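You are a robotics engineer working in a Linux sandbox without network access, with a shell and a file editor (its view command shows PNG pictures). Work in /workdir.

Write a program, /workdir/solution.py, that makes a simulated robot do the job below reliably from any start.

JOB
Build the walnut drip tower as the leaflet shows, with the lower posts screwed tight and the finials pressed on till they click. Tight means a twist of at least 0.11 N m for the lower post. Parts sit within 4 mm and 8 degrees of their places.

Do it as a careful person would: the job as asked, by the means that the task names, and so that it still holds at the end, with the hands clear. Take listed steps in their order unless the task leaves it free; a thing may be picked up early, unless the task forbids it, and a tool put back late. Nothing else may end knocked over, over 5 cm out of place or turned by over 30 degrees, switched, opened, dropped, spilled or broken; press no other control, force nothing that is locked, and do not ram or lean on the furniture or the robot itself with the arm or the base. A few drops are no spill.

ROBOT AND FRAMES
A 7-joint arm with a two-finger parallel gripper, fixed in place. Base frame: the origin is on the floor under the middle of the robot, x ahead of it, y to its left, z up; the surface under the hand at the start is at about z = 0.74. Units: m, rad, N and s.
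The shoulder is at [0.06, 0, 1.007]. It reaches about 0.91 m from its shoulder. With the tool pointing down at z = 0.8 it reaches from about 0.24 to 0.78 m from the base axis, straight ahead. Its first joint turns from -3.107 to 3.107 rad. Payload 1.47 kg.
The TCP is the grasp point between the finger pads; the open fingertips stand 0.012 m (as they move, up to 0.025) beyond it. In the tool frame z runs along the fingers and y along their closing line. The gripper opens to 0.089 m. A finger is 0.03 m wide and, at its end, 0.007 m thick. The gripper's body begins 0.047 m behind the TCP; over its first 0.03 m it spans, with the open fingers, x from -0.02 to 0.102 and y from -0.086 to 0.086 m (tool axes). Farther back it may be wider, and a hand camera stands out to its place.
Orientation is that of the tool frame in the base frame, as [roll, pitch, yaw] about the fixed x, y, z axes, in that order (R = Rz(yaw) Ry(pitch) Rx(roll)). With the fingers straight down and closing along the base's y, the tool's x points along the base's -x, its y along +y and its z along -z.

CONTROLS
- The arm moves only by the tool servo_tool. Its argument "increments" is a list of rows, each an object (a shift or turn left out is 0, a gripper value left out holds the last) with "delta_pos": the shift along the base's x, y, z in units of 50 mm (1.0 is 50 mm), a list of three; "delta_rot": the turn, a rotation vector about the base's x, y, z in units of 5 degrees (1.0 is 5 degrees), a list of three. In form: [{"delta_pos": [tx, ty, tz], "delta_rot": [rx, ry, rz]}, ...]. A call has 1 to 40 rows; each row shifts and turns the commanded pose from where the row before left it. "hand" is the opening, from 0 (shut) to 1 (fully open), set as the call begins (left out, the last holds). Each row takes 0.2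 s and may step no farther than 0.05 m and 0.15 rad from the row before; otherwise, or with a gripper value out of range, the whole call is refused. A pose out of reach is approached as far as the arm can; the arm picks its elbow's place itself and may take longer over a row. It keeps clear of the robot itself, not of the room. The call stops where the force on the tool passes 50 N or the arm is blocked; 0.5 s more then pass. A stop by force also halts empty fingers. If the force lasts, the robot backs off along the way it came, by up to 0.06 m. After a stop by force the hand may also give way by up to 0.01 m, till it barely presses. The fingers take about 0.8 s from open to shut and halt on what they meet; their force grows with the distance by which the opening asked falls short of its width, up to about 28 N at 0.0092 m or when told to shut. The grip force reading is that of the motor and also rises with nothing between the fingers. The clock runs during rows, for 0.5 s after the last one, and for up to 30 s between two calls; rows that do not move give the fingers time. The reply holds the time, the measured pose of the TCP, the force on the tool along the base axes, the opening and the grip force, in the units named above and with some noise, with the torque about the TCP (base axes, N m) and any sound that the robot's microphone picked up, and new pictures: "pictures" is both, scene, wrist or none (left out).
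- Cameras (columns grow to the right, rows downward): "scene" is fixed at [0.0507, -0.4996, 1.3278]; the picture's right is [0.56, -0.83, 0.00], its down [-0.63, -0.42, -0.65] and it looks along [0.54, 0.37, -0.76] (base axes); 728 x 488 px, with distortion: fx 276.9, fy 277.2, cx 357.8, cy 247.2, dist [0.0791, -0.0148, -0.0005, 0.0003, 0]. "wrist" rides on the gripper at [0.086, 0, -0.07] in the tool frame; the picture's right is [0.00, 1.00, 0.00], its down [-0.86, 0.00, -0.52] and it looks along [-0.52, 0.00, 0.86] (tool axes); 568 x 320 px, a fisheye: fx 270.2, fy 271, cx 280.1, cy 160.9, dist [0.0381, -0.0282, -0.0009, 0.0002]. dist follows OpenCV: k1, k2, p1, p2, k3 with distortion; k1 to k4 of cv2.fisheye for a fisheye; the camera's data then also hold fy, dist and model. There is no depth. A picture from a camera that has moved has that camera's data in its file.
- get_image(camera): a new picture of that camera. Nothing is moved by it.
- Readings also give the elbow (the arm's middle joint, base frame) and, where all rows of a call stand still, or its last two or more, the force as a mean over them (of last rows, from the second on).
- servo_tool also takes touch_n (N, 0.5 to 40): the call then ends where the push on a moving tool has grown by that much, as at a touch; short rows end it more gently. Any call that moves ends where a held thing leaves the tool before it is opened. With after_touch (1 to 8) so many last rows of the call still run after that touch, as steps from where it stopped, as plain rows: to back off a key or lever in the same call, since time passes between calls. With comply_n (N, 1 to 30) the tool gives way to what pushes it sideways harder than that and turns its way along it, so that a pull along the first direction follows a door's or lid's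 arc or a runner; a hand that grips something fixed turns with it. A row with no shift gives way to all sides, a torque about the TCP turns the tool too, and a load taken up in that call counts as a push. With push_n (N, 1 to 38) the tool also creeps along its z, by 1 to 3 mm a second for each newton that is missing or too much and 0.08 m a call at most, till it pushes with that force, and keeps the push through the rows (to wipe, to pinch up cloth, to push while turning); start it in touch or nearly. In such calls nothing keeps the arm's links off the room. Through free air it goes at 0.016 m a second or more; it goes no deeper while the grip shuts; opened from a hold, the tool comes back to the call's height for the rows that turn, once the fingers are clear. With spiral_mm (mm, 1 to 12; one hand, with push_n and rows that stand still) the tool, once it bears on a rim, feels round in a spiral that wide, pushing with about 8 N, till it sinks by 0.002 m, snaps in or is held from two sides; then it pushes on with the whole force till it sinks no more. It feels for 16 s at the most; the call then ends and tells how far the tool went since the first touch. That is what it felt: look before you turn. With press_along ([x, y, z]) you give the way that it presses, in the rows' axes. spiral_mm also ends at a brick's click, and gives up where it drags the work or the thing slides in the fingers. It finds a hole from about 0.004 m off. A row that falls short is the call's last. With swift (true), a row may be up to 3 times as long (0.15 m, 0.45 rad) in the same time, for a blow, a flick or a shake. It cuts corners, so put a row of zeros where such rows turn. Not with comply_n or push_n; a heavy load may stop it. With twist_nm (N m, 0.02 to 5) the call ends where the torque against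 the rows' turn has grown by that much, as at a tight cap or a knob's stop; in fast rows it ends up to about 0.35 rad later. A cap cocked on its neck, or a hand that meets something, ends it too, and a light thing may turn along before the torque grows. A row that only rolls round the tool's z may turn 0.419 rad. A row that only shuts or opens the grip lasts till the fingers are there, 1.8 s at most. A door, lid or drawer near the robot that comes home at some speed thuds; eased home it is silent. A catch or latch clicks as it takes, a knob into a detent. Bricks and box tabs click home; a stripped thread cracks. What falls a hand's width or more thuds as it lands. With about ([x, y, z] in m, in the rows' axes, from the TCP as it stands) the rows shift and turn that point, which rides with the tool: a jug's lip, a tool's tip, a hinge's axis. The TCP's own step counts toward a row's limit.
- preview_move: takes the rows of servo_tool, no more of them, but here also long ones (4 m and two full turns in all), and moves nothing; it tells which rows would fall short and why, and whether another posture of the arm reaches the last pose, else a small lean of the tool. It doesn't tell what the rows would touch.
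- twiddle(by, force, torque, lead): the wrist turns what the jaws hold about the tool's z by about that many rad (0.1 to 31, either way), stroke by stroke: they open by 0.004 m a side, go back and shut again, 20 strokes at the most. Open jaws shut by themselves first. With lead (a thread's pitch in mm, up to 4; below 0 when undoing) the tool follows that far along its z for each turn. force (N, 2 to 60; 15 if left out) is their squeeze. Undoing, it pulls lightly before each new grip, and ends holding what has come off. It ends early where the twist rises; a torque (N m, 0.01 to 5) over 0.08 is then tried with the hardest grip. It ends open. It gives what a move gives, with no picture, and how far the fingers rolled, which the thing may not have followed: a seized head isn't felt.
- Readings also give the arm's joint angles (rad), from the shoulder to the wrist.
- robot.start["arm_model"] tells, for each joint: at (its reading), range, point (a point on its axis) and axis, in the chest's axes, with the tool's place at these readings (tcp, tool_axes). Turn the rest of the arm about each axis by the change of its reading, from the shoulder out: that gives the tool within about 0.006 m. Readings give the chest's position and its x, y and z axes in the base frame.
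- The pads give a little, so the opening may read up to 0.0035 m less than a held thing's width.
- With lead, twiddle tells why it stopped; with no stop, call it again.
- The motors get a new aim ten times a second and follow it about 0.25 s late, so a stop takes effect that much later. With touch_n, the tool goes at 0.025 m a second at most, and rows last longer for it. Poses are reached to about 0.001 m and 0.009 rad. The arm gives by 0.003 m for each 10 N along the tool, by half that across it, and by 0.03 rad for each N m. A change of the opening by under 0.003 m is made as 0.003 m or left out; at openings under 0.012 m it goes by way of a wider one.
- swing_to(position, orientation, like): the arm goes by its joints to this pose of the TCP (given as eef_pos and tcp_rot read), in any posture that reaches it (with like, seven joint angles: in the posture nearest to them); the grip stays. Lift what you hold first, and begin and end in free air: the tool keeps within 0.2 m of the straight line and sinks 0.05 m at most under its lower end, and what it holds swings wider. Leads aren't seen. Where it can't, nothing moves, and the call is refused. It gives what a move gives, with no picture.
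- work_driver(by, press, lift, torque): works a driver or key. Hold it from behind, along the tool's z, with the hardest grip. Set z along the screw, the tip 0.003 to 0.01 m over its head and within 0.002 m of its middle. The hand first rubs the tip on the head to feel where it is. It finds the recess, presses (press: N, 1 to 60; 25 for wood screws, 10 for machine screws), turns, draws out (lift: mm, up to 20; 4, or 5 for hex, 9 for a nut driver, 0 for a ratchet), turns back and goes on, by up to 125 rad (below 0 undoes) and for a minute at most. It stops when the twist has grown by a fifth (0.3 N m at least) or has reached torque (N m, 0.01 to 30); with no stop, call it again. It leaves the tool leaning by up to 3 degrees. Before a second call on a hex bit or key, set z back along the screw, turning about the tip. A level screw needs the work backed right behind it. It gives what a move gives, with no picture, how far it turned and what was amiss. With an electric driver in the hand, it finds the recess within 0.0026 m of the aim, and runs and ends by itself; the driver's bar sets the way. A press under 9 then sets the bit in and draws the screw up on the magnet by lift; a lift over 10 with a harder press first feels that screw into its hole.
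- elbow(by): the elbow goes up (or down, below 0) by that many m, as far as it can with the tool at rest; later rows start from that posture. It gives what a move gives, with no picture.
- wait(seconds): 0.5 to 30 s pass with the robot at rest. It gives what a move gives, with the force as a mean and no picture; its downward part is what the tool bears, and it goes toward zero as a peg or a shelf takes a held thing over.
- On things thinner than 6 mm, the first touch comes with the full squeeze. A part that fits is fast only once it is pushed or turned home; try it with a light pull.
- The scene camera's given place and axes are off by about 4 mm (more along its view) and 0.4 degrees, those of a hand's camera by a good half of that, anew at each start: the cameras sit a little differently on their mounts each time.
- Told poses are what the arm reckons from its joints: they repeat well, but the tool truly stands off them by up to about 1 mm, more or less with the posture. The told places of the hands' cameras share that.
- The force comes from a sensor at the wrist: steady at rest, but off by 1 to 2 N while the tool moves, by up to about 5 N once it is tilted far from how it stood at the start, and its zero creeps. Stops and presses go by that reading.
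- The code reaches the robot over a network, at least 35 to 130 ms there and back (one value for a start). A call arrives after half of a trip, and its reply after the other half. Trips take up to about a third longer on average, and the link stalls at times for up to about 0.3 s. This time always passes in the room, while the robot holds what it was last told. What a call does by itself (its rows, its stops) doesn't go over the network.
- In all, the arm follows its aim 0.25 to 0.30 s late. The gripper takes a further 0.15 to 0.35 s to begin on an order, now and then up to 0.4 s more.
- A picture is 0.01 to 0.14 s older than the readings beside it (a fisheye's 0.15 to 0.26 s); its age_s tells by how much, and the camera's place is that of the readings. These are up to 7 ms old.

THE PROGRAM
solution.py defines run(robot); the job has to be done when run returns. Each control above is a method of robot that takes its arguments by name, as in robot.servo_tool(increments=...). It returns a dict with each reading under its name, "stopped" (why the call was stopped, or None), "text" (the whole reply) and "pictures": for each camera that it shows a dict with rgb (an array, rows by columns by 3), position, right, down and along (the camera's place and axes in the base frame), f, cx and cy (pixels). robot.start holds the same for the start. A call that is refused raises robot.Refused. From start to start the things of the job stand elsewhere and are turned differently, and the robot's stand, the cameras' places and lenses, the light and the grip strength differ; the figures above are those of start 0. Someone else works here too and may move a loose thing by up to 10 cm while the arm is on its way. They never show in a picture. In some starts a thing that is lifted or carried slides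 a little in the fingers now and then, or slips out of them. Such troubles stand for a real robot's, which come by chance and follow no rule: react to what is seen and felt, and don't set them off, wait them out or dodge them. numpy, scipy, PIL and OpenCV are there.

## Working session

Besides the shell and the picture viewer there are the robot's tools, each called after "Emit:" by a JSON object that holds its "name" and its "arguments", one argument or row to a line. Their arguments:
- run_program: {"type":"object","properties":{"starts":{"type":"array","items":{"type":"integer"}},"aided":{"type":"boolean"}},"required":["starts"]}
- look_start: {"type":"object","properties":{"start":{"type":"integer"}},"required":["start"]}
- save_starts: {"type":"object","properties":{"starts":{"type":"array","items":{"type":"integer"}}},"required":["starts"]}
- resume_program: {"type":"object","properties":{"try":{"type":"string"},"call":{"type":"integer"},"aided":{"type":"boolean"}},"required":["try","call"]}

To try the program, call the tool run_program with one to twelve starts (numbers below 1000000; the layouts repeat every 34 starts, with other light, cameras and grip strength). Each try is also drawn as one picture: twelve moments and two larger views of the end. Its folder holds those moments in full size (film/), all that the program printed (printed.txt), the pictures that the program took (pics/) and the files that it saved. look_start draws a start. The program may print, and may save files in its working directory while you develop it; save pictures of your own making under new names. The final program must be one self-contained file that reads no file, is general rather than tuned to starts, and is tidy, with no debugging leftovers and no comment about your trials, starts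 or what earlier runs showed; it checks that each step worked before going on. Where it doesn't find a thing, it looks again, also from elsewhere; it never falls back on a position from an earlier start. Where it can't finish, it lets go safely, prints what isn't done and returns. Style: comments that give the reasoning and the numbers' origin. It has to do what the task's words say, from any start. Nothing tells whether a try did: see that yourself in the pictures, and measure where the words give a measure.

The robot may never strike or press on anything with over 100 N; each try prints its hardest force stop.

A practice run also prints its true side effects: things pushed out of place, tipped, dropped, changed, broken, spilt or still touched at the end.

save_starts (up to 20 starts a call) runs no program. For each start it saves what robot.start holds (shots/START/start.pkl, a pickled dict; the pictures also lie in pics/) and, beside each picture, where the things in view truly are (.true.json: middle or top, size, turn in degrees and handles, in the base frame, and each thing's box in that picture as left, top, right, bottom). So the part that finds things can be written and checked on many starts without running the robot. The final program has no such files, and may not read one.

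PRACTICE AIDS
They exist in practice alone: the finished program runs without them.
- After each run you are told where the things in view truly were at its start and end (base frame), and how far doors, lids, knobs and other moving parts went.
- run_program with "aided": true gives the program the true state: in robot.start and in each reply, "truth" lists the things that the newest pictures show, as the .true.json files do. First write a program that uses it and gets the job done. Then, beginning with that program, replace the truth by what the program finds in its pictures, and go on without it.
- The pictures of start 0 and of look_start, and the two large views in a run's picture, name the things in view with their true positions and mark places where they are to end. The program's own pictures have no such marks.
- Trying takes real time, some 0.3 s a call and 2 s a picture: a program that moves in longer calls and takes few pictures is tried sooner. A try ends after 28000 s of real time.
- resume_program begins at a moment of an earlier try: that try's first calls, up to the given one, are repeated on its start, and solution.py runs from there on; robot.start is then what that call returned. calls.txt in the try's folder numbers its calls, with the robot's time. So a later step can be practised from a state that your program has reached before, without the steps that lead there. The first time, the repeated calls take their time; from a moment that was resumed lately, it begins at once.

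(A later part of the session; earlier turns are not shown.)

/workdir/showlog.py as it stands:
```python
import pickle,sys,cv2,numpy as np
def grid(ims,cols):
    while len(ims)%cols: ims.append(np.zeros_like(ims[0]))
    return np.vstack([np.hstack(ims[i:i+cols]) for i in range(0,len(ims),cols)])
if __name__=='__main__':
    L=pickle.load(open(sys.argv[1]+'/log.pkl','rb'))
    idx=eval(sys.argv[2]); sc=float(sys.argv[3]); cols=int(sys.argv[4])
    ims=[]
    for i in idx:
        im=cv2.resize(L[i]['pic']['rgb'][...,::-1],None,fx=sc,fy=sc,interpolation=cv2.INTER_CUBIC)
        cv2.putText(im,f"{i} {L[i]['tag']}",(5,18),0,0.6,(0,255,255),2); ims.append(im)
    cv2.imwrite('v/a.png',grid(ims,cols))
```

```bash
cd /workdir && cat src/60_plan.py; cat dev_hooks.py dv.py mk.py ed.py
```

```text
# --------------------------------------------------------- choosing a grasp

# Where a part is pinched, in mm: the width there, the height of that place, and
# how far the fingertips may reach past it (the deepest hold first).
Band = namedtuple("Band", "width height depths")
BANDS = {LOWER_POST: [Band(20, 120, (20, 14))], UPPER_POST: [Band(20, 126, (20, 14))],
         CARAFE: [Band(48, 97, (16, 11))], COVER: [Band(54, 14, (10, 6))],
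         SHELF: [Band(58, 8, (10, 6))], RING: [Band(54, 15, (5, 3.5))],
         BREW_GLASS: [Band(56, 86, (16, 10))], FILTER: [Band(12, 56, (10, 7))],
         DISH: [Band(59, 15, (11, 7))], FINIAL: [Band(21, 11, (9, 6))],
         VALVE: [Band(48, 46, (9, 5)), Band(35, 33, (5, 3))],
         WATER_GLASS: [Band(60, 88, (16, 10))], LID: [Band(18, 26, (11, 7))]}

# hand: the hand's pose in the part's frame. back: how far it draws back to be clear of the part.
Grasp = namedtuple("Grasp", "hand width opening back balls cost")
Plan = namedtuple("Plan", "grasp pick place")


def padded_balls(width):
    """The hand with a margin of 4 mm on all but the fingers, whose place is known best."""
    balls = hand_balls(width)
    balls[balls[:, 3] > 0.01, 3] += 4 * MM
    return balls


def grasps(shape, leans):
    """The ways to hold a part, the best first: upright, deep, and in the middle of the pads."""
    options = []
    for order, band in enumerate(BANDS[shape]):
        width = band.width * MM
        for lean, depth, aside, play, along in product(leans, band.depths, (0, 5, 9), (12, 6),
                                                       (0,) if shape.round else (0, -30)):
            if aside and not lean:
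                continue
            # A leaning finger dips with one corner; holding the part near that corner saves height.
            pinch = np.array([-aside * MM * np.sign(np.sin(2 * lean)), 0, tip_depth(width) - depth * MM])
            hand = hand_pose([along * MM, 0, band.height * MM], 0, lean)
            hand = hand.shifted(-hand.R @ pinch)
            cost = (abs(lean) / (25 * DEG) + 0.3 * (depth < band.depths[0]) + aside / 25 + 0.3 * (play < 12)
                    + order + abs(along) / 60)
            options.append((cost, hand, width, width + play * MM))
    for cost, hand, width, opening in sorted(options, key=lambda option: option[0]):
        balls = hand_balls(width + 2 * MM)
        if (shape.distance(hand.apply(balls[:, :3])) - balls[:, 3]).min() > 0:
            back = tip_depth(opening) - hand.local(shape.skin)[:, 2].min() + 0.018
            yield Grasp(hand, width, opening, back, np.vstack([padded_balls(width), padded_balls(opening)]), cost)


def spins(shape, pose):
    """The poses that are one and the same for this part, and in which the fingers close on the level."""
    if not shape.round:
        return [pose, pose @ Pose([0, 0, 0], turn(UP * np.pi))]
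    if np.sin(pose.tilt) < 0.15:
        return [pose @ Pose([0, 0, 0], turn(UP * yaw)) for yaw in np.arange(0, 2 * np.pi, 15 * DEG)]
    R = turn(UP * bearing(pose.axis)) @ turn([0, pose.tilt, 0])
    return [Pose(pose.p, R), Pose(pose.p, R @ turn(UP * np.pi))]


def backed(hand, distance):
    return hand.shifted(-hand.axis * distance)


def best_hold(room, poses, grasp, lift, ignore):
    """Of a part's poses, the one that suits the hand best, as (cost, pose); None if none does."""
    reachable = []
    for pose in poses:
        hand = pose @ grasp.hand
        if hand.axis[2] < 0.05 and in_reach(hand):
            q, spare, _ = arm_posture(hand.raised(lift))
            if spare > 0.004 and in_reach(backed(hand, grasp.back), 0.004):
                reachable.append((0.12 * abs(q[6]) + 0.1 * abs(q[4]) + max(0, 1 - spare / 0.02), pose, hand))
    best = None
    for cost, pose, hand in sorted(reachable, key=lambda option: option[0]):
        if best and cost >= best[0]:
            break
        if room.gap_along([hand], grasp.balls, ignore) < 0.8 * MM:
            continue
        # A little higher the floor no longer counts, and what is left is the room at the sides.
        ways = [hand.raised(h) for h in np.arange(0.008, lift + 0.008, 0.015)]
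        ways += [backed(hand, d) for d in np.arange(0.012, grasp.back + 0.012, 0.015)]
        gap = room.gap_along(ways, grasp.balls, ignore)
        cost += 2 * max(0, 1 - gap / (8 * MM))
        if gap > 1.5 * MM and (not best or cost < best[0]):
            best = cost, pose
    return best


def plan_move(room, thing, lift, places, hover, leans):
    """One grasp that serves both for taking a thing and for setting it in one of the places; or None."""
    best, least = None, np.inf
    for grasp in grasps(thing.shape, leans):
        if grasp.cost + 0.3 >= least:
            break
        pick = best_hold(room, spins(thing.shape, thing.pose), grasp, lift, [thing])
        place = pick and best_hold(room, places, grasp, hover, [thing])
        if place and grasp.cost + pick[0] + place[0] < least:
            best, least = Plan(grasp, pick[1], place[1]), grasp.cost + pick[0] + place[0]
    return best


def respun(shape, pose, like):
    """The same pose of a part, spun about its axis to be as near as possible to another."""
    if shape.round:
        return Pose(pose.p, turn(cross(like.axis, pose.axis) / np.sinc(angle_between(like.axis, pose.axis) / np.pi)) @ like.R)
    return max(spins(shape, pose), key=lambda spun: spun.R[:, 0] @ like.R[:, 0])


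# ======== development hooks (not part of the final program)
import pickle, time, sys, os, json, traceback
np.set_printoptions(precision=1, suppress=True, linewidth=200)
_SH = {s.name: s for s in sum(LISTING, [BASE])}
def _pack(t):
    if t is None: return None
    sh = t.shape
    key = sh.name if sh.name in _SH else (('holder', HOLDERS.index(sh)) if sh in HOLDERS else (type(sh).__name__, sh.name, tuple(sh.half * 2000)))
    return key, t.pose.p.copy(), t.pose.R.copy(), getattr(t, 'rating', None)
def _unpack(k):
    if k is None: return None
    key, p, R, rating = k
    sh = _SH[key] if isinstance(key, str) else HOLDERS[key[1]] if key[0] == 'holder' else {'Tray': Tray, 'Board': Board}[key[0]](key[1], key[2], [], None)
    t = Thing(sh, Pose(p, R)); t.rating = rating
    return t
def _state(b):
    return dict(fix=b.camera.fix.copy(), gain=b.camera.gain, fixtures=[_pack(t) for t in b.room.fixtures], loose=[_pack(t) for t in b.room.loose],
                tower=[_pack(t) for t in b.room.tower], held=_pack(b.held), top=np.packbits(b.top) if hasattr(b, 'top') else None)
def _restore(b, s):
    b.camera.fix, b.camera.gain = s['fix'], s['gain']
    b.room.fixtures, b.room.loose, b.room.tower = ([_unpack(k) for k in s[n]] for n in ('fixtures', 'loose', 'tower'))
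    b.held = _unpack(s['held'])
    b.trays = [t for t in b.room.fixtures if isinstance(t.shape, Tray)]
    b.holders = [t for t in b.room.fixtures if t.shape in HOLDERS]
    if s['top'] is not None: b.top = np.unpackbits(s['top'])[:417 * 600].reshape(417, 600) > 0
LOG, TR = [], []
def dbg(*a):
    TR.append(f"[{_R.n} {_R.t:.0f}] " + ' '.join(str(x) for x in a))
class _Rob:
    def __init__(s, r): s.r, s.n, s.t, s.start, s.Refused = r, 0, 0, r.start, r.Refused
    def __getattr__(s, k):
        def f(**kw):
            out = getattr(s.r, k)(**kw); s.n += 1; s.t = out.get('time', s.t)
            txt = out['text']
            extra = [l.split(';')[0].replace('the force on the tool changed by as much as was asked', 'touch') for l in txt.split('\n') if not l.startswith(('time', 'eef', 'tcp', 'joint', 'elbow:', 'chest', 'ft_t', 'grip', 'pict', 'truth', 'wrist_f', 'mean f', 'strokes', 'wrist', 'scene'))]
            if k == 'elbow': dbg('    elbow')
            elif extra: dbg('   ', k, round(out['eef_pos'][2] * 1000, 1), np.array(out['wrist_force']), ' / '.join(extra)[:200])
            return out
        return f
def _wrap(name, before=None, after=None):
    old = getattr(Builder, name)
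    def new(self, *a, **k):
        ctx = before(self, *a, **k) if before else None
        out = old(self, *a, **k)
        if after: after(self, out, ctx, *a, **k)
        return out
    setattr(Builder, name, new)
def _view(b, v, c):
    f = sys._getframe(2); names = []
    while f and len(names) < 4:
        if f.f_code.co_name not in ('new', 'go', '<listcomp>', 'build', 'run', '_run'): names.append(f.f_code.co_name)
        f = f.f_back
    LOG.append(dict(n=_R.n, tag='<'.join(names), pic={k: x for k, x in v.picture.items() if k != 'rgb'}, jpg=cv2.imencode('.png', v.picture['rgb'])[1],
                    p=v.hand.p, R=v.hand.R, w=v.width, truth=b.arm.reply.get('truth'), state=_state(b)))
_wrap('view', after=_view)
def _mount(b, step):
    dbg('==== step', len(b.room.tower), step.shape.name, 'cpu', round(time.process_time()), 'q3', b.arm.reply['joint angles'][2])
    pickle.dump(_state(b), open(f'state_{_R.n}.pkl', 'wb')); _flush()
    return len(b.room.tower)
def _mounted(b, o, c, step):
    if len(b.room.tower) == c: return
    t = b.room.tower[-1]; rel = b.room.tower[0].pose.local(t.pose.p) * 1000 - [step.side * 72, 0, step.seat]
    dbg('placed', step.shape.name, rel, 'tilt', round(t.pose.tilt / DEG, 1), 'rating', round(getattr(t, 'rating', -1) or -1, 2))
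_wrap('mount', _mount, _mounted)
_wrap('take', lambda b, t, plan: dbg('plan pick', np.array(hand_angles(plan.pick @ plan.grasp.hand)) / DEG, 'place', np.array(hand_angles(plan.place @ plan.grasp.hand)) / DEG, 'cost', round(plan.grasp.cost, 2), 'at', t.middle * 1000, 'tilt', round(t.pose.tilt / DEG)))
_wrap('remeasure', after=lambda b, o, c, t, v: dbg('  remeasure', t.shape.name, len(v), o and f'{(o.middle - t.middle) * 1000} tilt {o.pose.tilt / DEG:.1f} r {o.rating:.2f} z {o.pose.p[2] * 1000:.1f}'))
_wrap('check_hold', lambda b, *a: b.held, lambda b, o, c, *a: dbg('  hold', (b.held.pose.p - c.pose.p) * 1000, turn_between(c.pose.R, b.held.pose.R) / DEG, 'support', round(b.support, 2), 'w', b.arm.width))
_wrap('refit_tower', lambda b, v: b.room.tower[0], lambda b, o, c, v: dbg('  refit', (b.room.tower[0].pose.p - c.pose.p) * 1000, round(wrap(b.room.tower[0].pose.yaw - c.pose.yaw) / DEG, 2), 'support', o and round(o, 2)))
_wrap('line_up', after=lambda b, o, c, t: dbg('  lined up', (b.carried().pose.p - t.p) * 1000, round(b.carried().pose.tilt / DEG, 1)))
_wrap('insert', after=lambda b, o, c, seat, *a: dbg('  inserted', (b.carried().pose.p - seat.p) * 1000, b.arm.force))
def _stock(b, o, c):
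    dbg('fix', b.camera.fix * 1000, 'trays', len(b.trays), 'holders', len(b.holders), 'clutter', [(t.shape.half[:2] * 2000).round().tolist() for t in b.room.fixtures if type(t.shape) is Board][1:])
    dbg(' | '.join(f"{t.shape.name[:9]} {t.rating:.2f}" + (f" tilt {t.pose.tilt / DEG:.0f}" if t.pose.tilt > .06 else '') for t in b.room.loose))
_wrap('take_stock', after=_stock)
def _flush(): open('trace.txt', 'w').write('\n'.join(TR) + '\n')
_run = run
def run(robot):
    global _R, print
    _R = _Rob(robot); _print = print
    def print(*a): _print(*a); dbg('PRINT', *a)
    if RESUME:
        _R.n = RESUME[1]
        Builder.take_stock = lambda b: _restore(b, RESUME[2])
    if STOP:
        old = Builder.mount
        def mount(b, step):
            if len(b.room.tower) > STOP: raise KeyboardInterrupt
            return old(b, step)
        Builder.mount = mount
    try: _run(_R)
    except KeyboardInterrupt: pass
    except Exception: dbg(traceback.format_exc()); _print(traceback.format_exc()[-400:])
    _flush(); pickle.dump(LOG, open('log.pkl', 'wb'))
import pickle,glob,time,sys,json
for f in sorted(glob.glob('/workdir/src/[1-7]*.py')): exec(compile(open(f).read(),f,'exec'))
np.set_printoptions(precision=4,suppress=True,linewidth=200)
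from showlog import grid
NAMES={'walnut tower base':BASE,'upper post':UPPER_POST,'lower post':LOWER_POST,'tower shelf':SHELF,'white seat ring':RING,'drip carafe':CARAFE,'carafe cover':COVER,'brew glass':BREW_GLASS,'stone filter':FILTER,'shower dish':DISH,'drip valve':VALVE,'water glass':WATER_GLASS,'tower lid':LID}
def load(run,cam=None):
    L=pickle.load(open(f'/workdir/runs/{run}/log.pkl','rb')); cam=cam or Camera()
    V=[View(cam,l['pic'],Pose(l['p'],l['R']),l['w']) for l in L]
    for v,l in zip(V,L): v.tag=l['tag']
    T=[]
    for l in L:
        for t in l.get('truth') or []:
            if not any(u['name']==t['name'] and np.linalg.norm(np.subtract(u['centre'],t['centre']))<.01 for u in T): T.append(t)
    return cam,V,T
def tthing(t):
    sh=NAMES.get(t['name'],FINIAL if 'finial' in t['name'] else None)
    if sh is None: return None
    return Thing(sh,Pose(np.array(t['centre'])-UP*t['size'][2]/2,turn(UP*t['yaw']*DEG)))
def big(v,s=2): return cv2.resize(v.picture['rgb'][...,::-1],None,fx=s,fy=s,interpolation=cv2.INTER_CUBIC)
def dots(im,uv,s=2,c=(0,0,255),r=1):
    for u in uv:
        if abs(u).max()<3000: cv2.circle(im,tuple(np.round((u+.5)*s-.5).astype(int).tolist()),r,c,-1)
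RUNS=['008_start%d'%s for s in (0,3,6,11,13,14,18,19)]
exec(open('/workdir/dev_hooks.py').read().split("LOG, TR =")[0])
np.set_printoptions(precision=2,suppress=True,linewidth=200)
def load2(run):
    L=pickle.load(open(f'/workdir/runs/{run}/log.pkl','rb')); cam=Camera(); cam.fix=L[-1]['state']['fix']; cam.gain=L[-1]['state']['gain']; V=[]
    for l in L:
        v=View(cam,dict(l['pic'],rgb=cv2.imdecode(l['jpg'],1)),Pose(l['p'],l['R']),l['w']); v.tag=l['tag']; v.n=l['n']; v.truth=l['truth']; v.state=l['state']; V.append(v)
    return cam,V
def st(v,k): return _unpack(v.state[k]) if k=='held' else [_unpack(x) for x in v.state[k]]
"""python3 mk.py [final] [stop=N] [resume=RUN:CALL]"""
import sys,glob,pickle,base64
a=dict((x.split('=')+[1])[:2] for x in sys.argv[1:])
s=''.join(open(f).read() for f in sorted(glob.glob('/workdir/src/*.py')))
if 'final' not in a:
    s+=open('/workdir/dev_hooks.py').read()+f"STOP={int(a.get('stop',0))}\nRESUME=None\n"
    if 'resume' in a:
        run,call=a['resume'].split(':')
        s+=f"import base64\nRESUME=({run!r},{call},pickle.loads(base64.b64decode({base64.b64encode(open(f'/workdir/runs/{run}/state_{call}.pkl','rb').read())!r})))\n"
compile(s,'solution.py','exec'); open('/workdir/solution.py','w').write(s)
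def sub(f,a,b,n=1):
    f='/workdir/'+(f if '.' in f else [x for x in __import__('glob').glob('src/*') if x.startswith('src/'+f)][0]); s=open(f).read()
    assert s.count(a)>=1,('missing',f,a[:60]); assert n==0 or s.count(a)==n,('many',f,a[:60],s.count(a))
    open(f,'w').write(s.replace(a,b))
def span(f,a,z,b):
    f='/workdir/'+(f if '.' in f else [x for x in __import__('glob').glob('src/*') if x.startswith('src/'+f)][0]); s=open(f).read()
    i=s.index(a); j=s.index(z,i+1) if z else len(s)
    open(f,'w').write(s[:i]+b+s[j:])
```

```bash
cd /workdir && cat src/70_job.py
```

```text
# ------------------------------------------------------------------ the job

# The leaflet's steps, in mm. side: which post the part sits on. seat: the height
# of its foot over the table. entry: how much higher it stands when it rests on
# the rim of its mate. hover: from how much higher it can come in sideways.
# mate: the part that centres it, as an index into the tower (0 is the base).
Step = namedtuple("Step", "shape side seat entry hover mate")
STEPS = [Step(LOWER_POST, -1, 18, 10, 25, 0), Step(LOWER_POST, 1, 18, 10, 25, 0),
         Step(CARAFE, 0, 18, 2.5, 25, 0), Step(COVER, 0, 110, 8, 24, 3),
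         Step(SHELF, 0, 140, 35, 48, 0), Step(RING, 0, 141, 9, 26, 5),
         Step(BREW_GLASS, 0, 137, 10, 34, 6), Step(FILTER, 0, 163, 68, 82, 7),
         Step(DISH, 0, 226, 5, 22, 7),
         Step(UPPER_POST, -1, 150, 25, 38, 1), Step(UPPER_POST, 1, 150, 25, 38, 2),
         Step(SHELF, 0, 278, 20, 33, 0),
         Step(FINIAL, -1, 288, 10, 24, 10), Step(FINIAL, 1, 288, 10, 24, 11),
         Step(RING, 0, 279, 9, 26, 12), Step(VALVE, 0, 255, 14, 52, 15),
         Step(WATER_GLASS, 0, 288, 15, 28, 16), Step(LID, 0, 378, 6, 20, 17)]

# The parts that are easiest to tell come first, and then rule out their places for the others.
LISTING = [[SHELF], [RING], [LID], [COVER], [DISH], [FILTER], [LOWER_POST], [UPPER_POST], [VALVE], [FINIAL],
           [CARAFE, WATER_GLASS, BREW_GLASS]]
HOLDER_OF = dict(zip((BREW_GLASS, VALVE, WATER_GLASS), HOLDERS))
SMALL_LEANS = np.array([0, 8, -8, 16, -16, 24, -24, 32, 40]) * DEG
ALL_LEANS = np.arange(-160, 161, 10) * DEG


def least_rating(shape):
    """Below this a fit is taken for chance; glass shows weakly at best."""
    return 0.15 if shape.colour == "glass" else 0.25


def overlap(a, b):
    """Whether two things would have to pass through each other."""
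    return (np.linalg.norm(a.middle - b.middle) < min(a.shape.radius, b.shape.radius, 0.03)
            or min(a.distance(b.pose.apply(b.shape.core)).min(), b.distance(a.pose.apply(a.shape.core)).min()) < -3 * MM)


def camera_pose(eye, yaw, slant=0.0):
    """The hand's pose that has its camera at eye, looking down, or back toward the hand by slant."""
    pose = hand_pose([0, 0, 0], yaw, LENS_TILT - slant)
    return pose.shifted(eye - pose.apply(LENS.p))


class Builder:
    def __init__(self, robot):
        self.robot, self.arm, self.room, self.camera = robot, Arm(robot), Room(), Camera()
        self.held = None            # the part in the hand, with its pose in the tool frame
        self.trays, self.holders = [], []

    # ---- moving and looking

    def balls(self, width=None):
        balls = np.vstack([padded_balls(w) for w in (self.arm.width, width) if w is not None])
        if self.held:
            skin = self.held.pose.apply(self.held.shape.skin)
            balls = np.vstack([balls, np.c_[skin, np.zeros(len(skin))]])
        return balls

    def view(self):
        return View(self.camera, self.arm.reply["pictures"]["wrist"], self.arm.pose, self.arm.width)

    def go(self, goal, width=None):
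        """Go to a pose by a free way, and take a picture there."""
        legs = self.room.route(self.arm.aim, goal, self.balls(width))
        poses = [pose for leg in legs for pose in arc(*leg, 0.035 if self.held else 0.045)]
        if not self.arm.follow(poses, rest=3, width=width, look=True):
            raise Trouble(f"the arm was stopped on its way: {self.arm.stopped}")
        view = self.view()
        self.arm.lift_elbow()
        return view

    def free(self, hand, width=None, gap=0.012):
        return in_reach(hand) and self.room.gap_along([hand], self.balls(width)) > gap

    def side_view(self, hand, width=None):
        """A picture from beside a pose of the hand, to go with one from that pose; none if there is no room."""
        options = [backed(hand, back).shifted(hand.R[:, 1] * side) for side in (0.07, -0.07) for back in (0.02, 0.06)]
        options = [pose for pose in options if self.free(pose, width, 0.018)]
        options.sort(key=lambda pose: np.linalg.norm(pose.p - self.arm.pose.p))
        return [self.go(pose, width) for pose in options[:1]]

    def others(self, *things):
        return [thing for thing in self.room.things if thing not in things]

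    def floor(self, spot):
        """The height of the table or the tray at a place."""
        on_tray = any((abs(tray.pose.local(spot)[:2]) < tray.shape.half[:2]).all() for tray in self.trays)
        return TABLE + Tray.FLOOR * on_tray

    # ---- taking stock

    def survey(self, offset=0.0):
        """Pictures of the whole table from above, along a zigzag of places round the robot."""
        stations = []
        for k, angle in enumerate((np.arange(-65, 86, 15) + offset) * DEG):
            radius = (0.60, 0.33)[k % 2]
            options = [camera_pose(SHOULDER * [1, 1, 0] + heading(angle) * radius + UP * z, angle)
                       for z in (1.15, 1.22, 1.30)]
            stations += [pose for pose in options if self.free(pose, 0.0, 0.04)][:1]
        if outward(self.arm.pose.p) > 10 * DEG:
            stations.reverse()
        return [self.go(pose, 0.0) for pose in stations]

    def take_stock(self):
        # Until the table has been seen, the hand keeps above the tallest parts, the posts.
        overhead = Thing(Board("scene camera", (120, 120, 200), [], None),
                         Pose(self.robot.start["pictures"]["scene"]["position"]).raised(-0.05))
        self.room.fixtures = [overhead, Thing(Board("unseen", (1600, 2000, 190), [], None), Pose([1.0, 0, TABLE]))]
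        self.arm.shift(UP * max(0.0, 1.07 - self.arm.pose.p[2]), 0.045, width=0.0)
        views = self.survey()
        pixels = np.vstack([view.rgb[view.clear > 0][::20] for view in views])
        green = (pixels[:, 1] > 1.08 * pixels[:, 0]) & (pixels[:, 1] > 1.05 * pixels[:, 2]) & (pixels[:, 1] > 60)
        self.camera.gain = TABLE_GREEN / np.median(pixels[green], 0)
        chart = Chart(views)
        self.top, self.trays = chart.table_top(), chart.trays()
        found = self.candidates(BASE, views, chart, [0])
        if not found:
            raise Trouble("the base is nowhere to be seen")
        base = found[0]
        self.room.fixtures = [overhead] + self.trays + chart.clutter(self.trays + [base])
        self.room.tower = [base]
        self.calibrate(views)
        for shapes in LISTING:
            self.list_parts(shapes, views, chart)
        for shape in HOLDERS:
            self.holders += self.candidates(shape, views, chart, [0], 0.35)[:1]
        self.room.fixtures += self.holders

    def calibrate(self, views):
        """Find how the camera sits on its mount, from pictures of the base all round."""
        base = self.room.tower[0]
        views = best_views(views, base.middle, 4)
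        for yaw, z in ((-2.0, 1.0), (-1.4, 0.935), (0.2, 0.935), (2.0, 0.935)):
            hand = hand_pose([*base.pose.p[:2], z], outward(base.pose.p) + yaw)
            views += [self.go(pose, 0.0) for pose in [hand] if self.free(pose)]
        base = Thing(BASE, Pose([*base.pose.p[:2], TABLE], turn(UP * base.pose.yaw)))
        self.room.tower, _ = fit([base], views, [0.005, 0.005, 0.0003, 0, 0, 0.05], mount=[0.003] * 3 + [0.005] * 3,
                                 reaches=(8, 6, 4, 3, 2, 1.5, 1.2, 1.2))

    def candidates(self, shape, views, chart, tilts, least=None, near=None):
        """Things of a shape that the pictures show and that are not known yet, the surest first."""
        spots = chart.spots(shape.colour, self.top)
        if near is not None:
            spots = spots[np.linalg.norm(spots[:, :2] - near[:2], axis=1) < 0.15]
        for spot in spots:
            # The shelves lie 7 mm above their tray.
            spot[2] = self.floor(spot) + 0.005 * (shape is SHELF)
        known = self.room.loose + self.room.tower
        spots = [spot for spot in spots if all(np.linalg.norm(spot[:2] - thing.middle[:2]) > 0.012 for thing in known)
                 or np.sin(tilts[0]) < 0.01]
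        found = []
        for rating, thing in search(shape, views, spots, tilts, known, keep=8 if len(tilts) == 1 else 24):
            if rating > (least or least_rating(shape)) and not any(overlap(thing, old) for old in known + found):
                thing.rating = rating
                found.append(thing)
        return found

    def missing(self, shape):
        return sum(step.shape is shape for step in STEPS) - sum(thing.shape is shape for thing in self.room.things)

    def list_parts(self, shapes, views, chart, near=None):
        """Add the parts of some shapes that are still unaccounted for: standing, or failing that tipped over."""
        for tilts, sure in (([0], 1.4), (np.array([46, 62, 77, 90, 180]) * DEG, 1.0), ([0], 1.0)):
            found = [thing for shape in shapes if self.missing(shape) > 0 and (shape.round or not tilts[0])
                     for thing in self.candidates(shape, views, chart, tilts, sure * least_rating(shape), near)]
            for thing in sorted(found, key=lambda thing: -thing.rating):
                if self.missing(thing.shape) > 0 and not any(overlap(thing, old) for old in self.room.loose):
                    self.room.loose.append(thing)

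    def hunt(self, shape, near):
        """Look for a part that isn't where it was: round that place first, then all over the table."""
        stations = [[camera_pose(near * [1, 1, 0] + heading(outward(near) + side) * 0.09 + UP * z, outward(near), slant)
                     for z in (1.04, 1.12, 1.2, 1.28) for slant in (0, -0.3)] for side in (-1.9, np.pi, 1.9)]
        views = [self.go(pose, 0.0) for options in stations for pose in [p for p in options if self.free(p, 0.0, 0.03)][:1]]
        if views:
            self.list_parts([shape], views, Chart(views), near)
        if self.missing(shape) > 0:
            views = self.survey(offset=7)
            self.list_parts([shape], views, Chart(views))

    # ---- taking a part

    def remeasure(self, thing, views):
        """A known thing as new pictures show it, or None if it is no longer there."""
        others = self.others(thing)
        near = OFFSETS[np.linalg.norm(OFFSETS, axis=1) < 0.007] / 2
        guess = Thing(thing.shape, thing.pose.shifted(near[match(thing, views, near).argmax()]))
        lean = 0.02 if np.sin(thing.pose.tilt) < 0.1 else 0.1
        (guess,), _ = fit([guess], views, [0.003, 0.003, 0.002, lean, lean, lean], others, (6, 4))
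        guess, guess.rating = settle(guess, views, others, 0.002, lean)
        return guess if guess.rating > least_rating(thing.shape) else None

    def lift_for(self, thing):
        """How far a thing has to rise to be clear of its holder and of low neighbours."""
        return 0.055 if thing.shape is VALVE else 0.035

    def take(self, thing, plan):
        """Look at a thing from close by, grip it and lift it."""
        grasp, shape = plan.grasp, thing.shape
        approach = backed(plan.pick @ grasp.hand, grasp.back)
        views = self.side_view(approach, grasp.opening) + [self.go(approach, grasp.opening)]
        seen = self.remeasure(thing, views)
        self.room.loose.remove(thing)
        if not seen or not self.remeasure(seen, views[-1:]):
            raise Lost(f"the {shape.name} isn't where it was", thing)
        self.room.loose.append(seen)
        pose = respun(shape, seen.pose, plan.pick)
        if pose.tilt < 2.5 * DEG:
            pose = respun(shape, Pose(seen.middle - shape.middle, turn(UP * pose.yaw)), plan.pick)
        hand = pose @ grasp.hand
        if self.room.gap_along([hand], grasp.balls, [seen]) < 0:
            raise Trouble(f"the {shape.name} needs another grasp")
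        above = backed(hand, grasp.back - 0.005)
        self.arm.follow(line(self.arm.aim, above, 0.02) + line(above, backed(hand, 0.008), 0.012), rest=1)
        self.arm.straight(hand, 0.004, touch_n=6)
        self.arm.grip(0.0)
        self.room.loose.remove(seen)
        if abs(self.arm.width - grasp.width) > 3 * MM:
            self.let_go(grasp)
            raise Lost(f"the fingers missed the {shape.name}", seen)
        # The pads centre and straighten the part along their closing line.
        self.held = Thing(shape, grasp.hand.inverse().shifted((hand.p - self.arm.pose.p) @ hand.R * [1, 0, 1]))
        self.arm.shift(UP * self.lift_for(seen), 0.012, rest=2, look=True)
        self.check_hold(self.view(), grasp)

    def carried(self):
        return Thing(self.held.shape, self.arm.pose @ self.held.pose)

    def check_hold(self, view, grasp):
        """Measure how the part sits in the fingers."""
        shape = self.held.shape
        if abs(self.arm.width - grasp.width) > 3 * MM:
            lost, self.held = self.carried(), None
            raise Lost(f"the {shape.name} slipped out of the fingers", lost)
        (seen,), self.support = fit([Thing(shape, view.hand @ self.held.pose)], [view], [0.001] * 3 + [0.015] * 3,
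                                    reaches=(5, 4, 3, 2, 1.5))
        self.held = Thing(shape, view.hand.inverse() @ seen.pose)

    def let_go(self, grasp):
        """Open the fingers and draw the hand back, with a picture from there."""
        self.arm.grip(grasp.opening)
        self.held = None
        self.arm.straight(backed(self.arm.aim, grasp.back), 0.015, rest=2, look=True)
        return self.view()

    # ---- setting a part in its place

    def seat(self, step):
        """Where a step's part belongs, going by how its mate really stands."""
        base, mate = self.room.tower[0], self.room.tower[step.mate]
        pose = base.pose @ Pose([step.side * POST_X, 0, step.seat * MM])
        if step.mate:
            pose.p[:2] = mate.pose.apply(UP * mate.shape.height)[:2]
        elif step.shape is SHELF:
            left, right = [t.pose.apply(UP * t.shape.height) for t in self.room.tower
                           if t.shape in (LOWER_POST, UPPER_POST)][-2:]
            pose = Pose([*(left + right)[:2] / 2, pose.p[2]], turn(UP * bearing(right - left)))
        return pose

    def refit_tower(self, view):
        """Bring the tower in line with a picture. Near parts count most, as they show largest."""
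        others = self.room.loose + ([self.carried()] if self.held else [])
        solid = [thing for thing in self.room.tower if thing.shape.colour != "glass"]
        moved, support = fit(solid, [view], [0.002, 0.002, 0, 0, 0, 0.02], others, (6, 4, 3, 2, 1.5))
        motion = moved[0].pose @ solid[0].pose.inverse()
        self.room.tower = [Thing(thing.shape, motion @ thing.pose) for thing in self.room.tower]
        return support

    def line_up(self, target):
        """Bring the held part to a pose, coming down in a few steps whose readings steady the aim."""
        hand = respun(self.held.shape, target, self.carried().pose) @ self.held.pose.inverse()
        for height in (0.006, 0.004, 0.002, 0):
            self.arm.straight(hand.raised(height), 0.012, rest=1)
        return hand

    def insert(self, seat, entry, seated, push):
        """Lower the held part onto its seat; where it lands on the rim, try again a little to each side."""
        over = self.line_up(seat.raised(entry + 2 * MM))
        around = [heading(a + r) * r * MM for r in (0.9, 1.8, 2.7) for a in np.arange(0, 6.2, 1.05 / r ** 0.5)]
        for aside in around:
            self.arm.shift(-UP * (entry + 4 * MM), 0.003, touch_n=push)
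            if self.carried().pose.p[2] < seat.p[2] + seated:
                return
            self.arm.shift(UP * (over.p[2] - self.arm.aim.p[2]), 0.004, rest=1)
            self.arm.straight(over.shifted(aside), rest=1)
        raise Trouble(f"the {self.held.shape.name} doesn't go into its place")

    def screw_down(self):
        """Turn a lower post until its twist rises to 0.15 N m, a third more than is asked."""
        for _ in range(4):
            self.arm.read(self.robot.twiddle(by=30, force=20, torque=0.15, lead=1.0))
            if "torque asked" in self.arm.reply["text"]:
                return
        raise Trouble("the lower post doesn't tighten")

    def press_home(self):
        self.arm.shift(-UP * 0.02, 0.002, touch_n=38)

    def bring(self, thing, plan, hover):
        """Take a thing and carry it to just over its place; returns the picture from there."""
        self.take(thing, plan)
        view = self.go(plan.place.raised(hover) @ self.held.pose.inverse())
        self.check_hold(view, plan.grasp)
        return view

    def free_spots(self, thing):
        """A few places well within reach that have the most room round them; a tray's rim stops what rolls."""
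        inner = cv2.erode(self.top.astype(np.uint8), np.ones((41, 41), np.uint8))[::5, ::5] > 0
        spots = np.array([[*point[:2], self.floor(point)] for point in Chart([]).points[::5, ::5][inner]])
        room = np.min([other.distance(spots + UP * 0.012) for other in self.others(thing) if other not in self.trays], 0)
        rims = np.min([abs((abs(tray.pose.local(spots)[:, :2]) - tray.shape.half[:2]).max(1)) for tray in self.trays]
                      + [room], 0)
        merit = (np.minimum(room, 0.1) - 2 * np.maximum(0.06 - rims, 0) + 0.02 * (spots[:, 2] > TABLE)
                 - 0.2 * abs(np.linalg.norm((spots - SHOULDER)[:, :2], axis=1) - 0.5))
        chosen = []
        for spot in spots[np.argsort(-merit)]:
            if len(chosen) < 3 and all(np.linalg.norm(spot - old) > 0.08 for old in chosen):
                chosen.append(spot)
        return chosen

    def put_in_holder(self, thing):
        """Stand a glass or the valve in its holder, if that can be done with one grasp."""
        shape = thing.shape
        for holder in self.holders:
            if holder.shape is HOLDER_OF.get(shape):
                seat = Pose([*holder.middle[:2], self.floor(holder.middle)])
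                hover = holder.shape.height + 0.014
                plan = plan_move(self.room, thing, self.lift_for(thing), spins(shape, seat), hover, ALL_LEANS)
                if plan:
                    view = self.bring(thing, plan, hover)
                    (seen,), _ = fit([Thing(holder.shape, seat)], [view], [0.002, 0.002, 0, 0, 0, 0],
                                     [self.carried()], (6, 4, 3, 2))
                    self.insert(seen.pose, 0.013, 0.005, 5)
                    self.let_go(plan.grasp)
                    self.room.loose.append(Thing(shape, seen.pose))
                    return True
        return False

    def put_aside(self, thing):
        """Set a thing on a free spot: standing if it can stand, else turned as far that way as the hand allows."""
        shape, spots = thing.shape, self.free_spots(thing)
        lying = {VALVE: (61, 80, 95, 105), BREW_GLASS: (90,)}.get(shape, (0, 90))
        for tilt in np.array(lying) * DEG:
            places = [pose for spot in spots for yaw in (np.arange(0, 6.2, 30 * DEG) if tilt or not shape.round else [0])
                      for pose in spins(shape, resting(shape, tilt, yaw, spot).pose)]
            plan = plan_move(self.room, thing, self.lift_for(thing), places, 0.025, ALL_LEANS)
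            if plan:
                self.bring(thing, plan, 0.025)
                self.arm.shift(-UP * 0.029, 0.003, touch_n=4)
                self.let_go(plan.grasp)
                self.room.loose.append(Thing(shape, plan.place))
                if tilt:
                    self.arm.shift(UP * 0.04)
                    self.room.loose.pop()
                    self.hunt(shape, plan.place.p)
                return
        raise Trouble(f"the {shape.name} can't be reached")

    def mount(self, step):
        """Fetch a step's part and set it in its place, or at least bring it where that can be done."""
        shape = step.shape
        if not any(thing.shape is shape for thing in self.room.loose):
            self.hunt(shape, self.room.tower[0].middle)
        parts = [thing for thing in self.room.loose if thing.shape is shape]
        if not parts:
            raise Trouble(f"no {shape.name} is to be seen")
        thing = min(parts, key=lambda thing: np.linalg.norm(thing.middle - SHOULDER))
        tipped, hover = thing.pose.tilt > 8 * DEG, step.hover * MM
        if tipped and self.put_in_holder(thing):
            return
        plan = plan_move(self.room, thing, self.lift_for(thing), spins(shape, self.seat(step)), hover,
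                         ALL_LEANS[abs(ALL_LEANS) < 0.8] if tipped else SMALL_LEANS)
        if not plan:
            self.put_aside(thing)
            return
        self.refit_tower(self.bring(thing, plan, hover))
        seat = self.seat(step)
        fastened = shape in (LOWER_POST, FINIAL)
        self.insert(seat, step.entry * MM, (6.5 if fastened else min(3, step.entry - 1)) * MM, 8 if fastened else 5)
        if shape is LOWER_POST:
            self.screw_down()
        elif shape is FINIAL:
            self.press_home()
        views = [self.let_go(plan.grasp)]
        placed = Thing(shape, respun(shape, seat, plan.place))
        self.room.tower.append(placed)
        views += self.side_view(self.arm.pose)
        self.refit_tower(views[0])
        placed = self.room.tower[-1]
        self.room.tower[-1] = self.remeasure(placed, views) or placed

    def clear_base(self):
        """Take away whatever leans on the base or stands in the tower's way."""
        for thing in list(self.room.loose):
            skin = self.room.tower[0].pose.local(thing.pose.apply(thing.shape.skin))
            if (abs(skin[:, :2]) < BASE.half[:2]).all(1).any() and not self.put_in_holder(thing):
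                self.put_aside(thing)

    def build(self):
        self.take_stock()
        tries = 0
        while len(self.room.tower) <= len(STEPS):
            done, step = len(self.room.tower), STEPS[len(self.room.tower) - 1]
            try:
                if done == 1:
                    self.clear_base()
                self.mount(step)
            except Lost as lost:
                print(lost)
                self.hunt(lost.thing.shape, lost.thing.middle)
            tries = 0 if len(self.room.tower) > done else tries + 1
            if tries > 7:
                raise Trouble(f"the {step.shape.name} keeps getting away")


class Lost(Trouble):
    """A part is not where it was thought to be."""

    def __init__(self, message, thing):
        super().__init__(message)
        self.thing = thing


def run(robot):
    builder = Builder(robot)
    try:
        builder.build()
    except Trouble as trouble:
        print("Not finished:", trouble)
```

```bash
cd /workdir && ls runs; cat runs/011_start6/trace.txt | head -120; cat geo.py
```

```text
002_start1
004_start0
005_start0
006_start2
007_start0
008_start0
008_start1
008_start11
008_start13
008_start14
008_start16
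008_start18
008_start19
008_start20
008_start21
008_start3
008_start6
009_start3
009_start6
010_start3
011_start0
011_start13
011_start19
011_start21
011_start3
011_start6
[3 7]     elbow
[10 24]     elbow
[13 30]     elbow
[18 66] fix [ 2.1  1.7 -8.2 -1.7 -0.3  4.4] trays 2 holders 3 clutter [[208.0, 267.0], [219.0, 117.0]]
[18 66] shelf 0.84 | shelf 0.80 | seat ring 0.71 | seat ring 0.69 | lid 0.60 | carafe co 0.74 | shower di 0.67 | stone fil 0.63 | lower pos 0.55 | lower pos 0.51 | upper pos 0.66 | upper pos 0.62 | drip valv 0.62 | finial 0.53 | finial 0.51 | brew glas 0.49 | carafe 0.49 | water gla 0.42
[18 66] ==== step 1 lower post cpu 58 q3 0.253
[18 66] plan pick [90.   0.7  0.4] place [37.8 -0.   0. ] cost 0.0 at [329.7 596.  824.9] tilt 1
[20 100]   remeasure lower post 2 [ 1.  -1.2 -0.8] tilt 0.2 r 0.68 z 745.6
[20 100]   remeasure lower post 1 [ 0.  -0.9 -0.1] tilt 1.2 r 0.67 z 745.5
[24 106]   hold [-1.1  0.4 -0.1] [-0.2 -0.5 -0. ] support 0.7 w 0.0192
[25 112]   hold [-0.8 -0.4 -0. ] [ 0.1 -0.3  0. ] support 0.69 w 0.0192
[25 112]   refit [ 0.3 -0.5  0. ] -0.24 support 0.68
[29 116]   lined up [ 0.   0.9 -0.2] 0.4
[30 118]     servo_tool 891.6 [ 0.   0.3 -1. ] stopped in row 4: touch
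[33 122]     servo_tool 886.4 [-2.1 -2.   1.2] stopped in row 5: touch
[33 122]   inserted [ 0.4 -0.8  3.7] [-2.1 -2.   1.2]
[34 185]     twiddle 883.4 [0. 0. 0.] fingers rolled: 18.5
[35 228]     twiddle 883.0 [-0.3 -0.1  0.3] fingers rolled: 6.336 / stopped: the twist at the wrist rose to the torque asked for
[38 233]   refit [-0.   0.1  0. ] 0.42 support 0.69
[38 233]   remeasure lower post 2 [ 0.2  0.2 -0.2] tilt 0.2 r 0.64 z 758.0
[38 233] placed lower post [ 0.1  0.2 -0.2] tilt 0.2 rating 0.64
[38 233] ==== step 2 lower post cpu 59 q3 0.332
[38 233] plan pick [75.   0.8  0.2] place [38. -0.  0.] cost 0.0 at [291.  634.5 824.8] tilt 1
[40 238]   remeasure lower post 2 [-0.3 -1.2 -1.2] tilt 0.3 r 0.60 z 745.1
[40 238]   remeasure lower post 1 [-0.5 -2.4 -0.6] tilt 0.6 r 0.61 z 744.5
[44 244]   hold [-1.6  0.9 -0.6] [-0.4 -0.3 -0. ] support 0.64 w 0.0199
[45 251]   hold [-0.9 -0.4 -0.1] [ 0.1 -0.4  0. ] support 0.56 w 0.0199
[45 251]   refit [-0.2  0.4  0. ] 0.15 support 0.73
[49 255]   lined up [-0.3  0.1  0.2] 0.2
[50 257]     servo_tool 891.1 [-0.4 -0.1 -0.7] stopped in row 5: touch
[53 260]     servo_tool 886.3 [-1.  -2.7  0.6] stopped in row 5: touch
[53 260]   inserted [ 1.2 -1.3  4. ] [-1.  -2.7  0.6]
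[54 322]     twiddle 883.7 [-0.6  0.2  0.1] fingers rolled: 18.675
[55 357]     twiddle 883.0 [-0.7 -0.3  0.1] fingers rolled: 5.411 / stopped: the twist at the wrist rose to the torque asked for
[58 362]   refit [0.9 0.4 0. ] 1.06 support 0.75
[58 362]   remeasure lower post 2 [ 0.2 -0.   0.4] tilt 0.2 r 0.50 z 758.6
[58 362] placed lower post [0.4 0.1 0.4] tilt 0.2 rating 0.5
[58 362] ==== step 3 carafe cpu 62 q3 -0.127
[58 362] plan pick [75.   0.6 -0.1] place [24.2 -0.   0. ] cost 0.0 at [253.5 544.3 797.8] tilt 1
[60 369]   remeasure carafe 2 [1.3 0.3 1.6] tilt 1.6 r 0.45 z 749.4
[60 369]   remeasure carafe 1 [0.1 0.4 0.7] tilt 2.0 r 0.48 z 750.1
[64 375]   hold [-0.3  0.8  1.8] [-0.4  0.2 -0. ] support 0.47 w 0.05
[65 382]   hold [-0.5 -1.   0.2] [ 0.4  0.1 -0. ] support 0.53 w 0.05
[65 382]   refit [ 0.  -0.6 -0. ] -0.14 support 0.57
[69 386]   lined up [ 0.5 -0.9  0. ] 0.3
[70 388]     servo_tool 865.2 [-0.4 -0.1 -0.3] stopped in row 3: touch
[70 388]   inserted [1.5 0.7 1. ] [-0.4 -0.1 -0.3]
[73 392]   refit [ 0.1  0.3 -0. ] 0.07 support 0.59
[73 392]   remeasure carafe 2 [ 0.1 -0.4  1.5] tilt 0.5 r 0.41 z 759.7
[73 392] placed carafe [ 0.3 -0.1  1.5] tilt 0.5 rating 0.41
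[73 392] ==== step 4 carafe cover cpu 65 q3 0.164
[73 392] plan pick [90.  -0.4 -0.1] place [39.1 -0.   0. ] cost 0.3 at [176.6 486.9 754. ] tilt 0
[75 398]   remeasure carafe cover 2 [ 0.7 -0.2 -0.1] tilt 0.7 r 0.67 z 746.4
[75 398]   remeasure carafe cover 1 [ 0.1 -0.4 -0.6] tilt 0.4 r 0.63 z 745.7
[79 404]   hold [-0.8  0.7  0.5] [ 0.   0.1 -0. ] support 0.49 w 0.054
[80 411]   hold [-0.4 -0.9  0.3] [-0.1 -0.3 -0. ] support 0.48 w 0.054
[80 411]   refit [-0.2  0.1 -0. ] -0.1 support 0.59
[84 415]   lined up [ 0.1  0.  -0. ] 0.1
[85 416]   inserted [0.6 0.3 0.2] [-1.6 -0.9  4.3]
[88 421]   refit [0.1 0.  0. ] 0.07 support 0.59
[88 421]   remeasure carafe cover 2 [0.8 0.8 0.5] tilt 0.4 r 0.58 z 850.7
[88 421] placed carafe cover [ 0.7 -0.5  0.5] tilt 0.4 rating 0.58
[88 421] ==== step 5 shelf cpu 68 q3 0.155
[88 421] plan pick [-45.   -0.1   0.1] place [39. -0.  0.] cost 0.0 at [697.7  98.  758.3] tilt 0
[90 427]   remeasure shelf 2 [-0.5 -0.5  0.1] tilt 0.3 r 0.83 z 753.4
[90 427]   remeasure shelf 1 [-0.1  0.   0. ] tilt 0.3 r 0.71 z 753.4
[94 433]   hold [ 0.4  0.2 -0.1] [ 0.1  0.  -0.1] support 0.75 w 0.058
[95 438]   hold [ 0.4 -0.3 -0.3] [-0.1  0.  -0. ] support 0.75 w 0.058
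[95 438]   refit [-0.1 -0.4 -0. ] 0.09 support 0.63
[99 442]   lined up [-0.2  0.1 -0.3] 0.2
[100 446]     servo_tool 900.0 [-0.5 -0.1  0.5] stopped in row 14: touch
[100 446]   inserted [-0.2  0.5  0.8] [-0.5 -0.1  0.5]
[103 450]   refit [0.  0.4 0. ] -0.12 support 0.59
[103 450]   remeasure shelf 2 [0.2 0.4 0.8] tilt 0.5 r 0.75 z 881.0
[103 450] placed shelf [ 0.6 -0.2  0.8] tilt 0.5 rating 0.75
[103 450] ==== step 6 seat ring cpu 69 q3 0.138
[103 450] plan pick [15.   0.6 -0.2] place [39.1 -0.   0. ] cost 0.3 at [592.8  92.2 754.4] tilt 1
[105 454]   remeasure seat ring 2 [ 0.4 -0.4 -0.1] tilt 0.8 r 0.70 z 746.3
[105 454]   remeasure seat ring 1 [-0.3  0.  -0.3] tilt 0.8 r 0.51 z 746.0
[110 461] PRINT the fingers missed the seat ring
[113 467] ==== step 6 seat ring cpu 70 q3 0.356
[113 467] plan pick [15.   0.2 -0.7] place [39.1 -0.   0. ] cost 0.3 at [593.2  92.3 755.1] tilt 1
[115 472]   remeasure seat ring 2 [-0.  -0.4 -1.2] tilt 0.9 r 0.69 z 745.9
[115 472]   remeasure seat ring 1 [-0.1 -0.1 -0. ] tilt 0.9 r 0.61 z 745.9
[120 480] PRINT the fingers missed the seat ring
[124 487]     elbow
[124 487] ==== step 6 seat ring cpu 72 q3 0.374
[124 487] plan pick [15.   0.2 -0.4] place [39.1 -0.   0. ] cost 0.3 at [592.7  92.9 755.3] tilt 0
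[126 492]   remeasure seat ring 2 [ 0.4 -0.3 -1.3] tilt 0.5 r 0.62 z 746.0
[126 492]   remeasure seat ring 1 [-0.1 -0.  -0.2] tilt 0.6 r 0.47 z 745.8
[131 500] PRINT the fingers missed the seat ring
[134 505]     elbow
[135 507] ==== step 6 seat ring cpu 74 q3 0.401
[135 507] plan pick [15.   0.7 -0.3] place [39.1 -0.   0. ] cost 0.3 at [592.8  93.4 754.1] tilt 1
[137 512]   remeasure seat ring 2 [ 0.2 -0.7 -0. ] tilt 0.6 r 0.61 z 746.1
[137 512]   remeasure seat ring 1 [-0.1 -0.1  0. ] tilt 0.5 r 0.49 z 746.1
[142 520] PRINT the fingers missed the seat ring
[145 525]     elbow
[146 527] ==== step 6 seat ring cpu 75 q3 0.408
[146 527] plan pick [15.   0.1 -0.6] place [39.1 -0.   0. ] cost 0.3 at [592.4  93.5 754.3] tilt 1
[148 532]   remeasure seat ring 2 [-0.1 -0.6 -0.5] tilt 0.9 r 0.61 z 745.7
[148 532]   remeasure seat ring 1 [0.1 0.  0.1] tilt 0.9 r 0.48 z 745.8
[153 539] PRINT the fingers missed the seat ring
[156 545]     elbow
[157 547] ==== step 6 seat ring cpu 77 q3 0.461
[157 547] plan pick [15.   0.7 -0.1] place [39.1 -0.   0. ] cost 0.3 at [593.4  94.3 754.3] tilt 1
[159 552]   remeasure seat ring 2 [ 0.2 -0.6  0.4] tilt 0.4 r 0.67 z 746.7
[159 552]   remeasure seat ring 1 [-0.3 -0.  -0.4] tilt 1.0 r 0.53 z 746.3
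[164 560] PRINT the fingers missed the seat ring
[167 565]     elbow
[169 568]     elbow
[169 568] ==== step 6 seat ring cpu 79 q3 0.286
[169 568] plan pick [15.   0.3 -0.1] place [39.1 -0.   0. ] cost 0.3 at [592.9  94.8 755.2] tilt 0
[171 573]   remeasure seat ring 2 [ 0.3 -0.3 -1. ] tilt 0.9 r 0.62 z 746.2
[171 573]   remeasure seat ring 1 [ 0.   0.1 -0.1] tilt 0.9 r 0.48 z 746.0
[176 581] PRINT the fingers missed the seat ring
[179 587] ==== step 6 seat ring cpu 80 q3 0.545
[179 587] plan pick [15.   0.5 -0.4] place [39.1 -0.   0. ] cost 0.3 at [593.1  95.1 754.3] tilt 1
[181 592]   remeasure seat ring 2 [-0.1 -0.3 -0.7] tilt 1.3 r 0.69 z 745.6
[181 592]   remeasure seat ring 1 [0.3 0.  0.4] tilt 0.8 r 0.58 z 746.0
from lib0 import *
from showlog import grid
def proj(pc,P):
    P=np.asarray(P,float)-pc['position']
    x,y,z=P@pc['right'],P@pc['down'],P@pc['along']
    k=pc['dist']
    if pc['model']=='fisheye':
        r=np.hypot(x,y)+1e-12; t=np.arctan2(r,z); t2=t*t
        s=t*(1+t2*(k[0]+t2*(k[1]+t2*(k[2]+t2*k[3]))))/r
        return np.stack([pc['cx']+pc['f']*s*x,pc['cy']+pc['fy']*s*y],-1)
    x=x/z;y=y/z;r2=x*x+y*y;s=1+r2*(k[0]+r2*(k[1]+r2*k[4]))
    return np.stack([pc['cx']+pc['f']*(x*s+2*k[2]*x*y+k[3]*(r2+2*x*x)),pc['cy']+pc['fy']*(y*s+2*k[3]*x*y+k[2]*(r2+2*y*y))],-1)
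def plane(pc,o,u,v,ur,vr,res,tick=0.01):
    U=np.arange(ur[0],ur[1],res);V=np.arange(vr[1],vr[0],-res)
    P=np.asarray(o)+U[None,:,None]*np.asarray(u)+V[:,None,None]*np.asarray(v)
    m=proj(pc,P).astype(np.float32)
    im=cv2.remap(pc['rgb'][...,::-1].copy(),m[...,0],m[...,1],cv2.INTER_CUBIC)
    ov=im.copy()
    for t in np.arange(np.ceil(ur[0]/tick),ur[1]/tick):
        x=int(round((t*tick-ur[0])/res)); cv2.line(ov,(x,0),(x,im.shape[0]),(0,0,255) if t==0 else (255,255,0),1); cv2.putText(im,str(int(round(t*tick*1000))),(x+1,10),0,.35,(0,0,255));cv2.putText(ov,str(int(round(t*tick*1000))),(x+1,10),0,.35,(0,0,255))
    for t in np.arange(np.ceil(vr[0]/tick),vr[1]/tick):
        y=int(round((vr[1]-t*tick)/res)); cv2.line(ov,(0,y),(im.shape[1],y),(0,0,255) if t==0 else (255,255,0),1); cv2.putText(im,str(int(round(t*tick*1000))),(0,y-1),0,.35,(0,0,255));cv2.putText(ov,str(int(round(t*tick*1000))),(0,y-1),0,.35,(0,0,255))
    return cv2.addWeighted(im,.7,ov,.3,0)
def side(pc,o,w,h0,h1,res,axis=(0,0,1)):
    a=np.array(axis,float); u=np.cross(np.array(o)-pc['position'],a); u/=np.linalg.norm(u)
    return plane(pc,o,u,a,(-w,w),(h0,h1),res)
def top(pc,o,w,res,h=None): return plane(pc,o,[1,0,0],[0,1,0],(-w,w),(-(h or w),h or w),res)
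def hs(ims):
    H=max(i.shape[0] for i in ims)
    return np.hstack([np.pad(i,((0,H-i.shape[0]),(0,4),(0,0))) for i in ims])
def vs(ims):
    H=max(i.shape[1] for i in ims)
    return np.vstack([np.pad(i,((0,4),(0,H-i.shape[1]),(0,0))) for i in ims])
def LOG(r): return pickle.load(open(f'runs/{r}/log.pkl','rb'))
def fixed(pc,fix):
    pc=dict(pc); R=np.column_stack([pc['right'],pc['down'],pc['along']])
    pc['position']=pc['position']+R@fix[:3]; R=R@Rot.from_rotvec(fix[3:]).as_matrix()
    pc['right'],pc['down'],pc['along']=R.T; return pc
def ray(pc,uv):
    x=(uv[0]-pc['cx'])/pc['f'];y=(uv[1]-pc['cy'])/pc['fy'];td=np.hypot(x,y);t=td;k=pc['dist']
    for _ in range(10): t=td/(1+t*t*(k[0]+t*t*(k[1]+t*t*(k[2]+t*t*k[3]))))
    return np.sin(t)*(x*pc['right']+y*pc['down'])/td+np.cos(t)*pc['along']
def tri(*obs):
    A=0;b=0
    for pc,uv in obs:
        d=ray(pc,uv);M=np.eye(3)-np.outer(d,d);A=A+M;b=b+M@pc['position']
    return np.linalg.solve(A,b)
```

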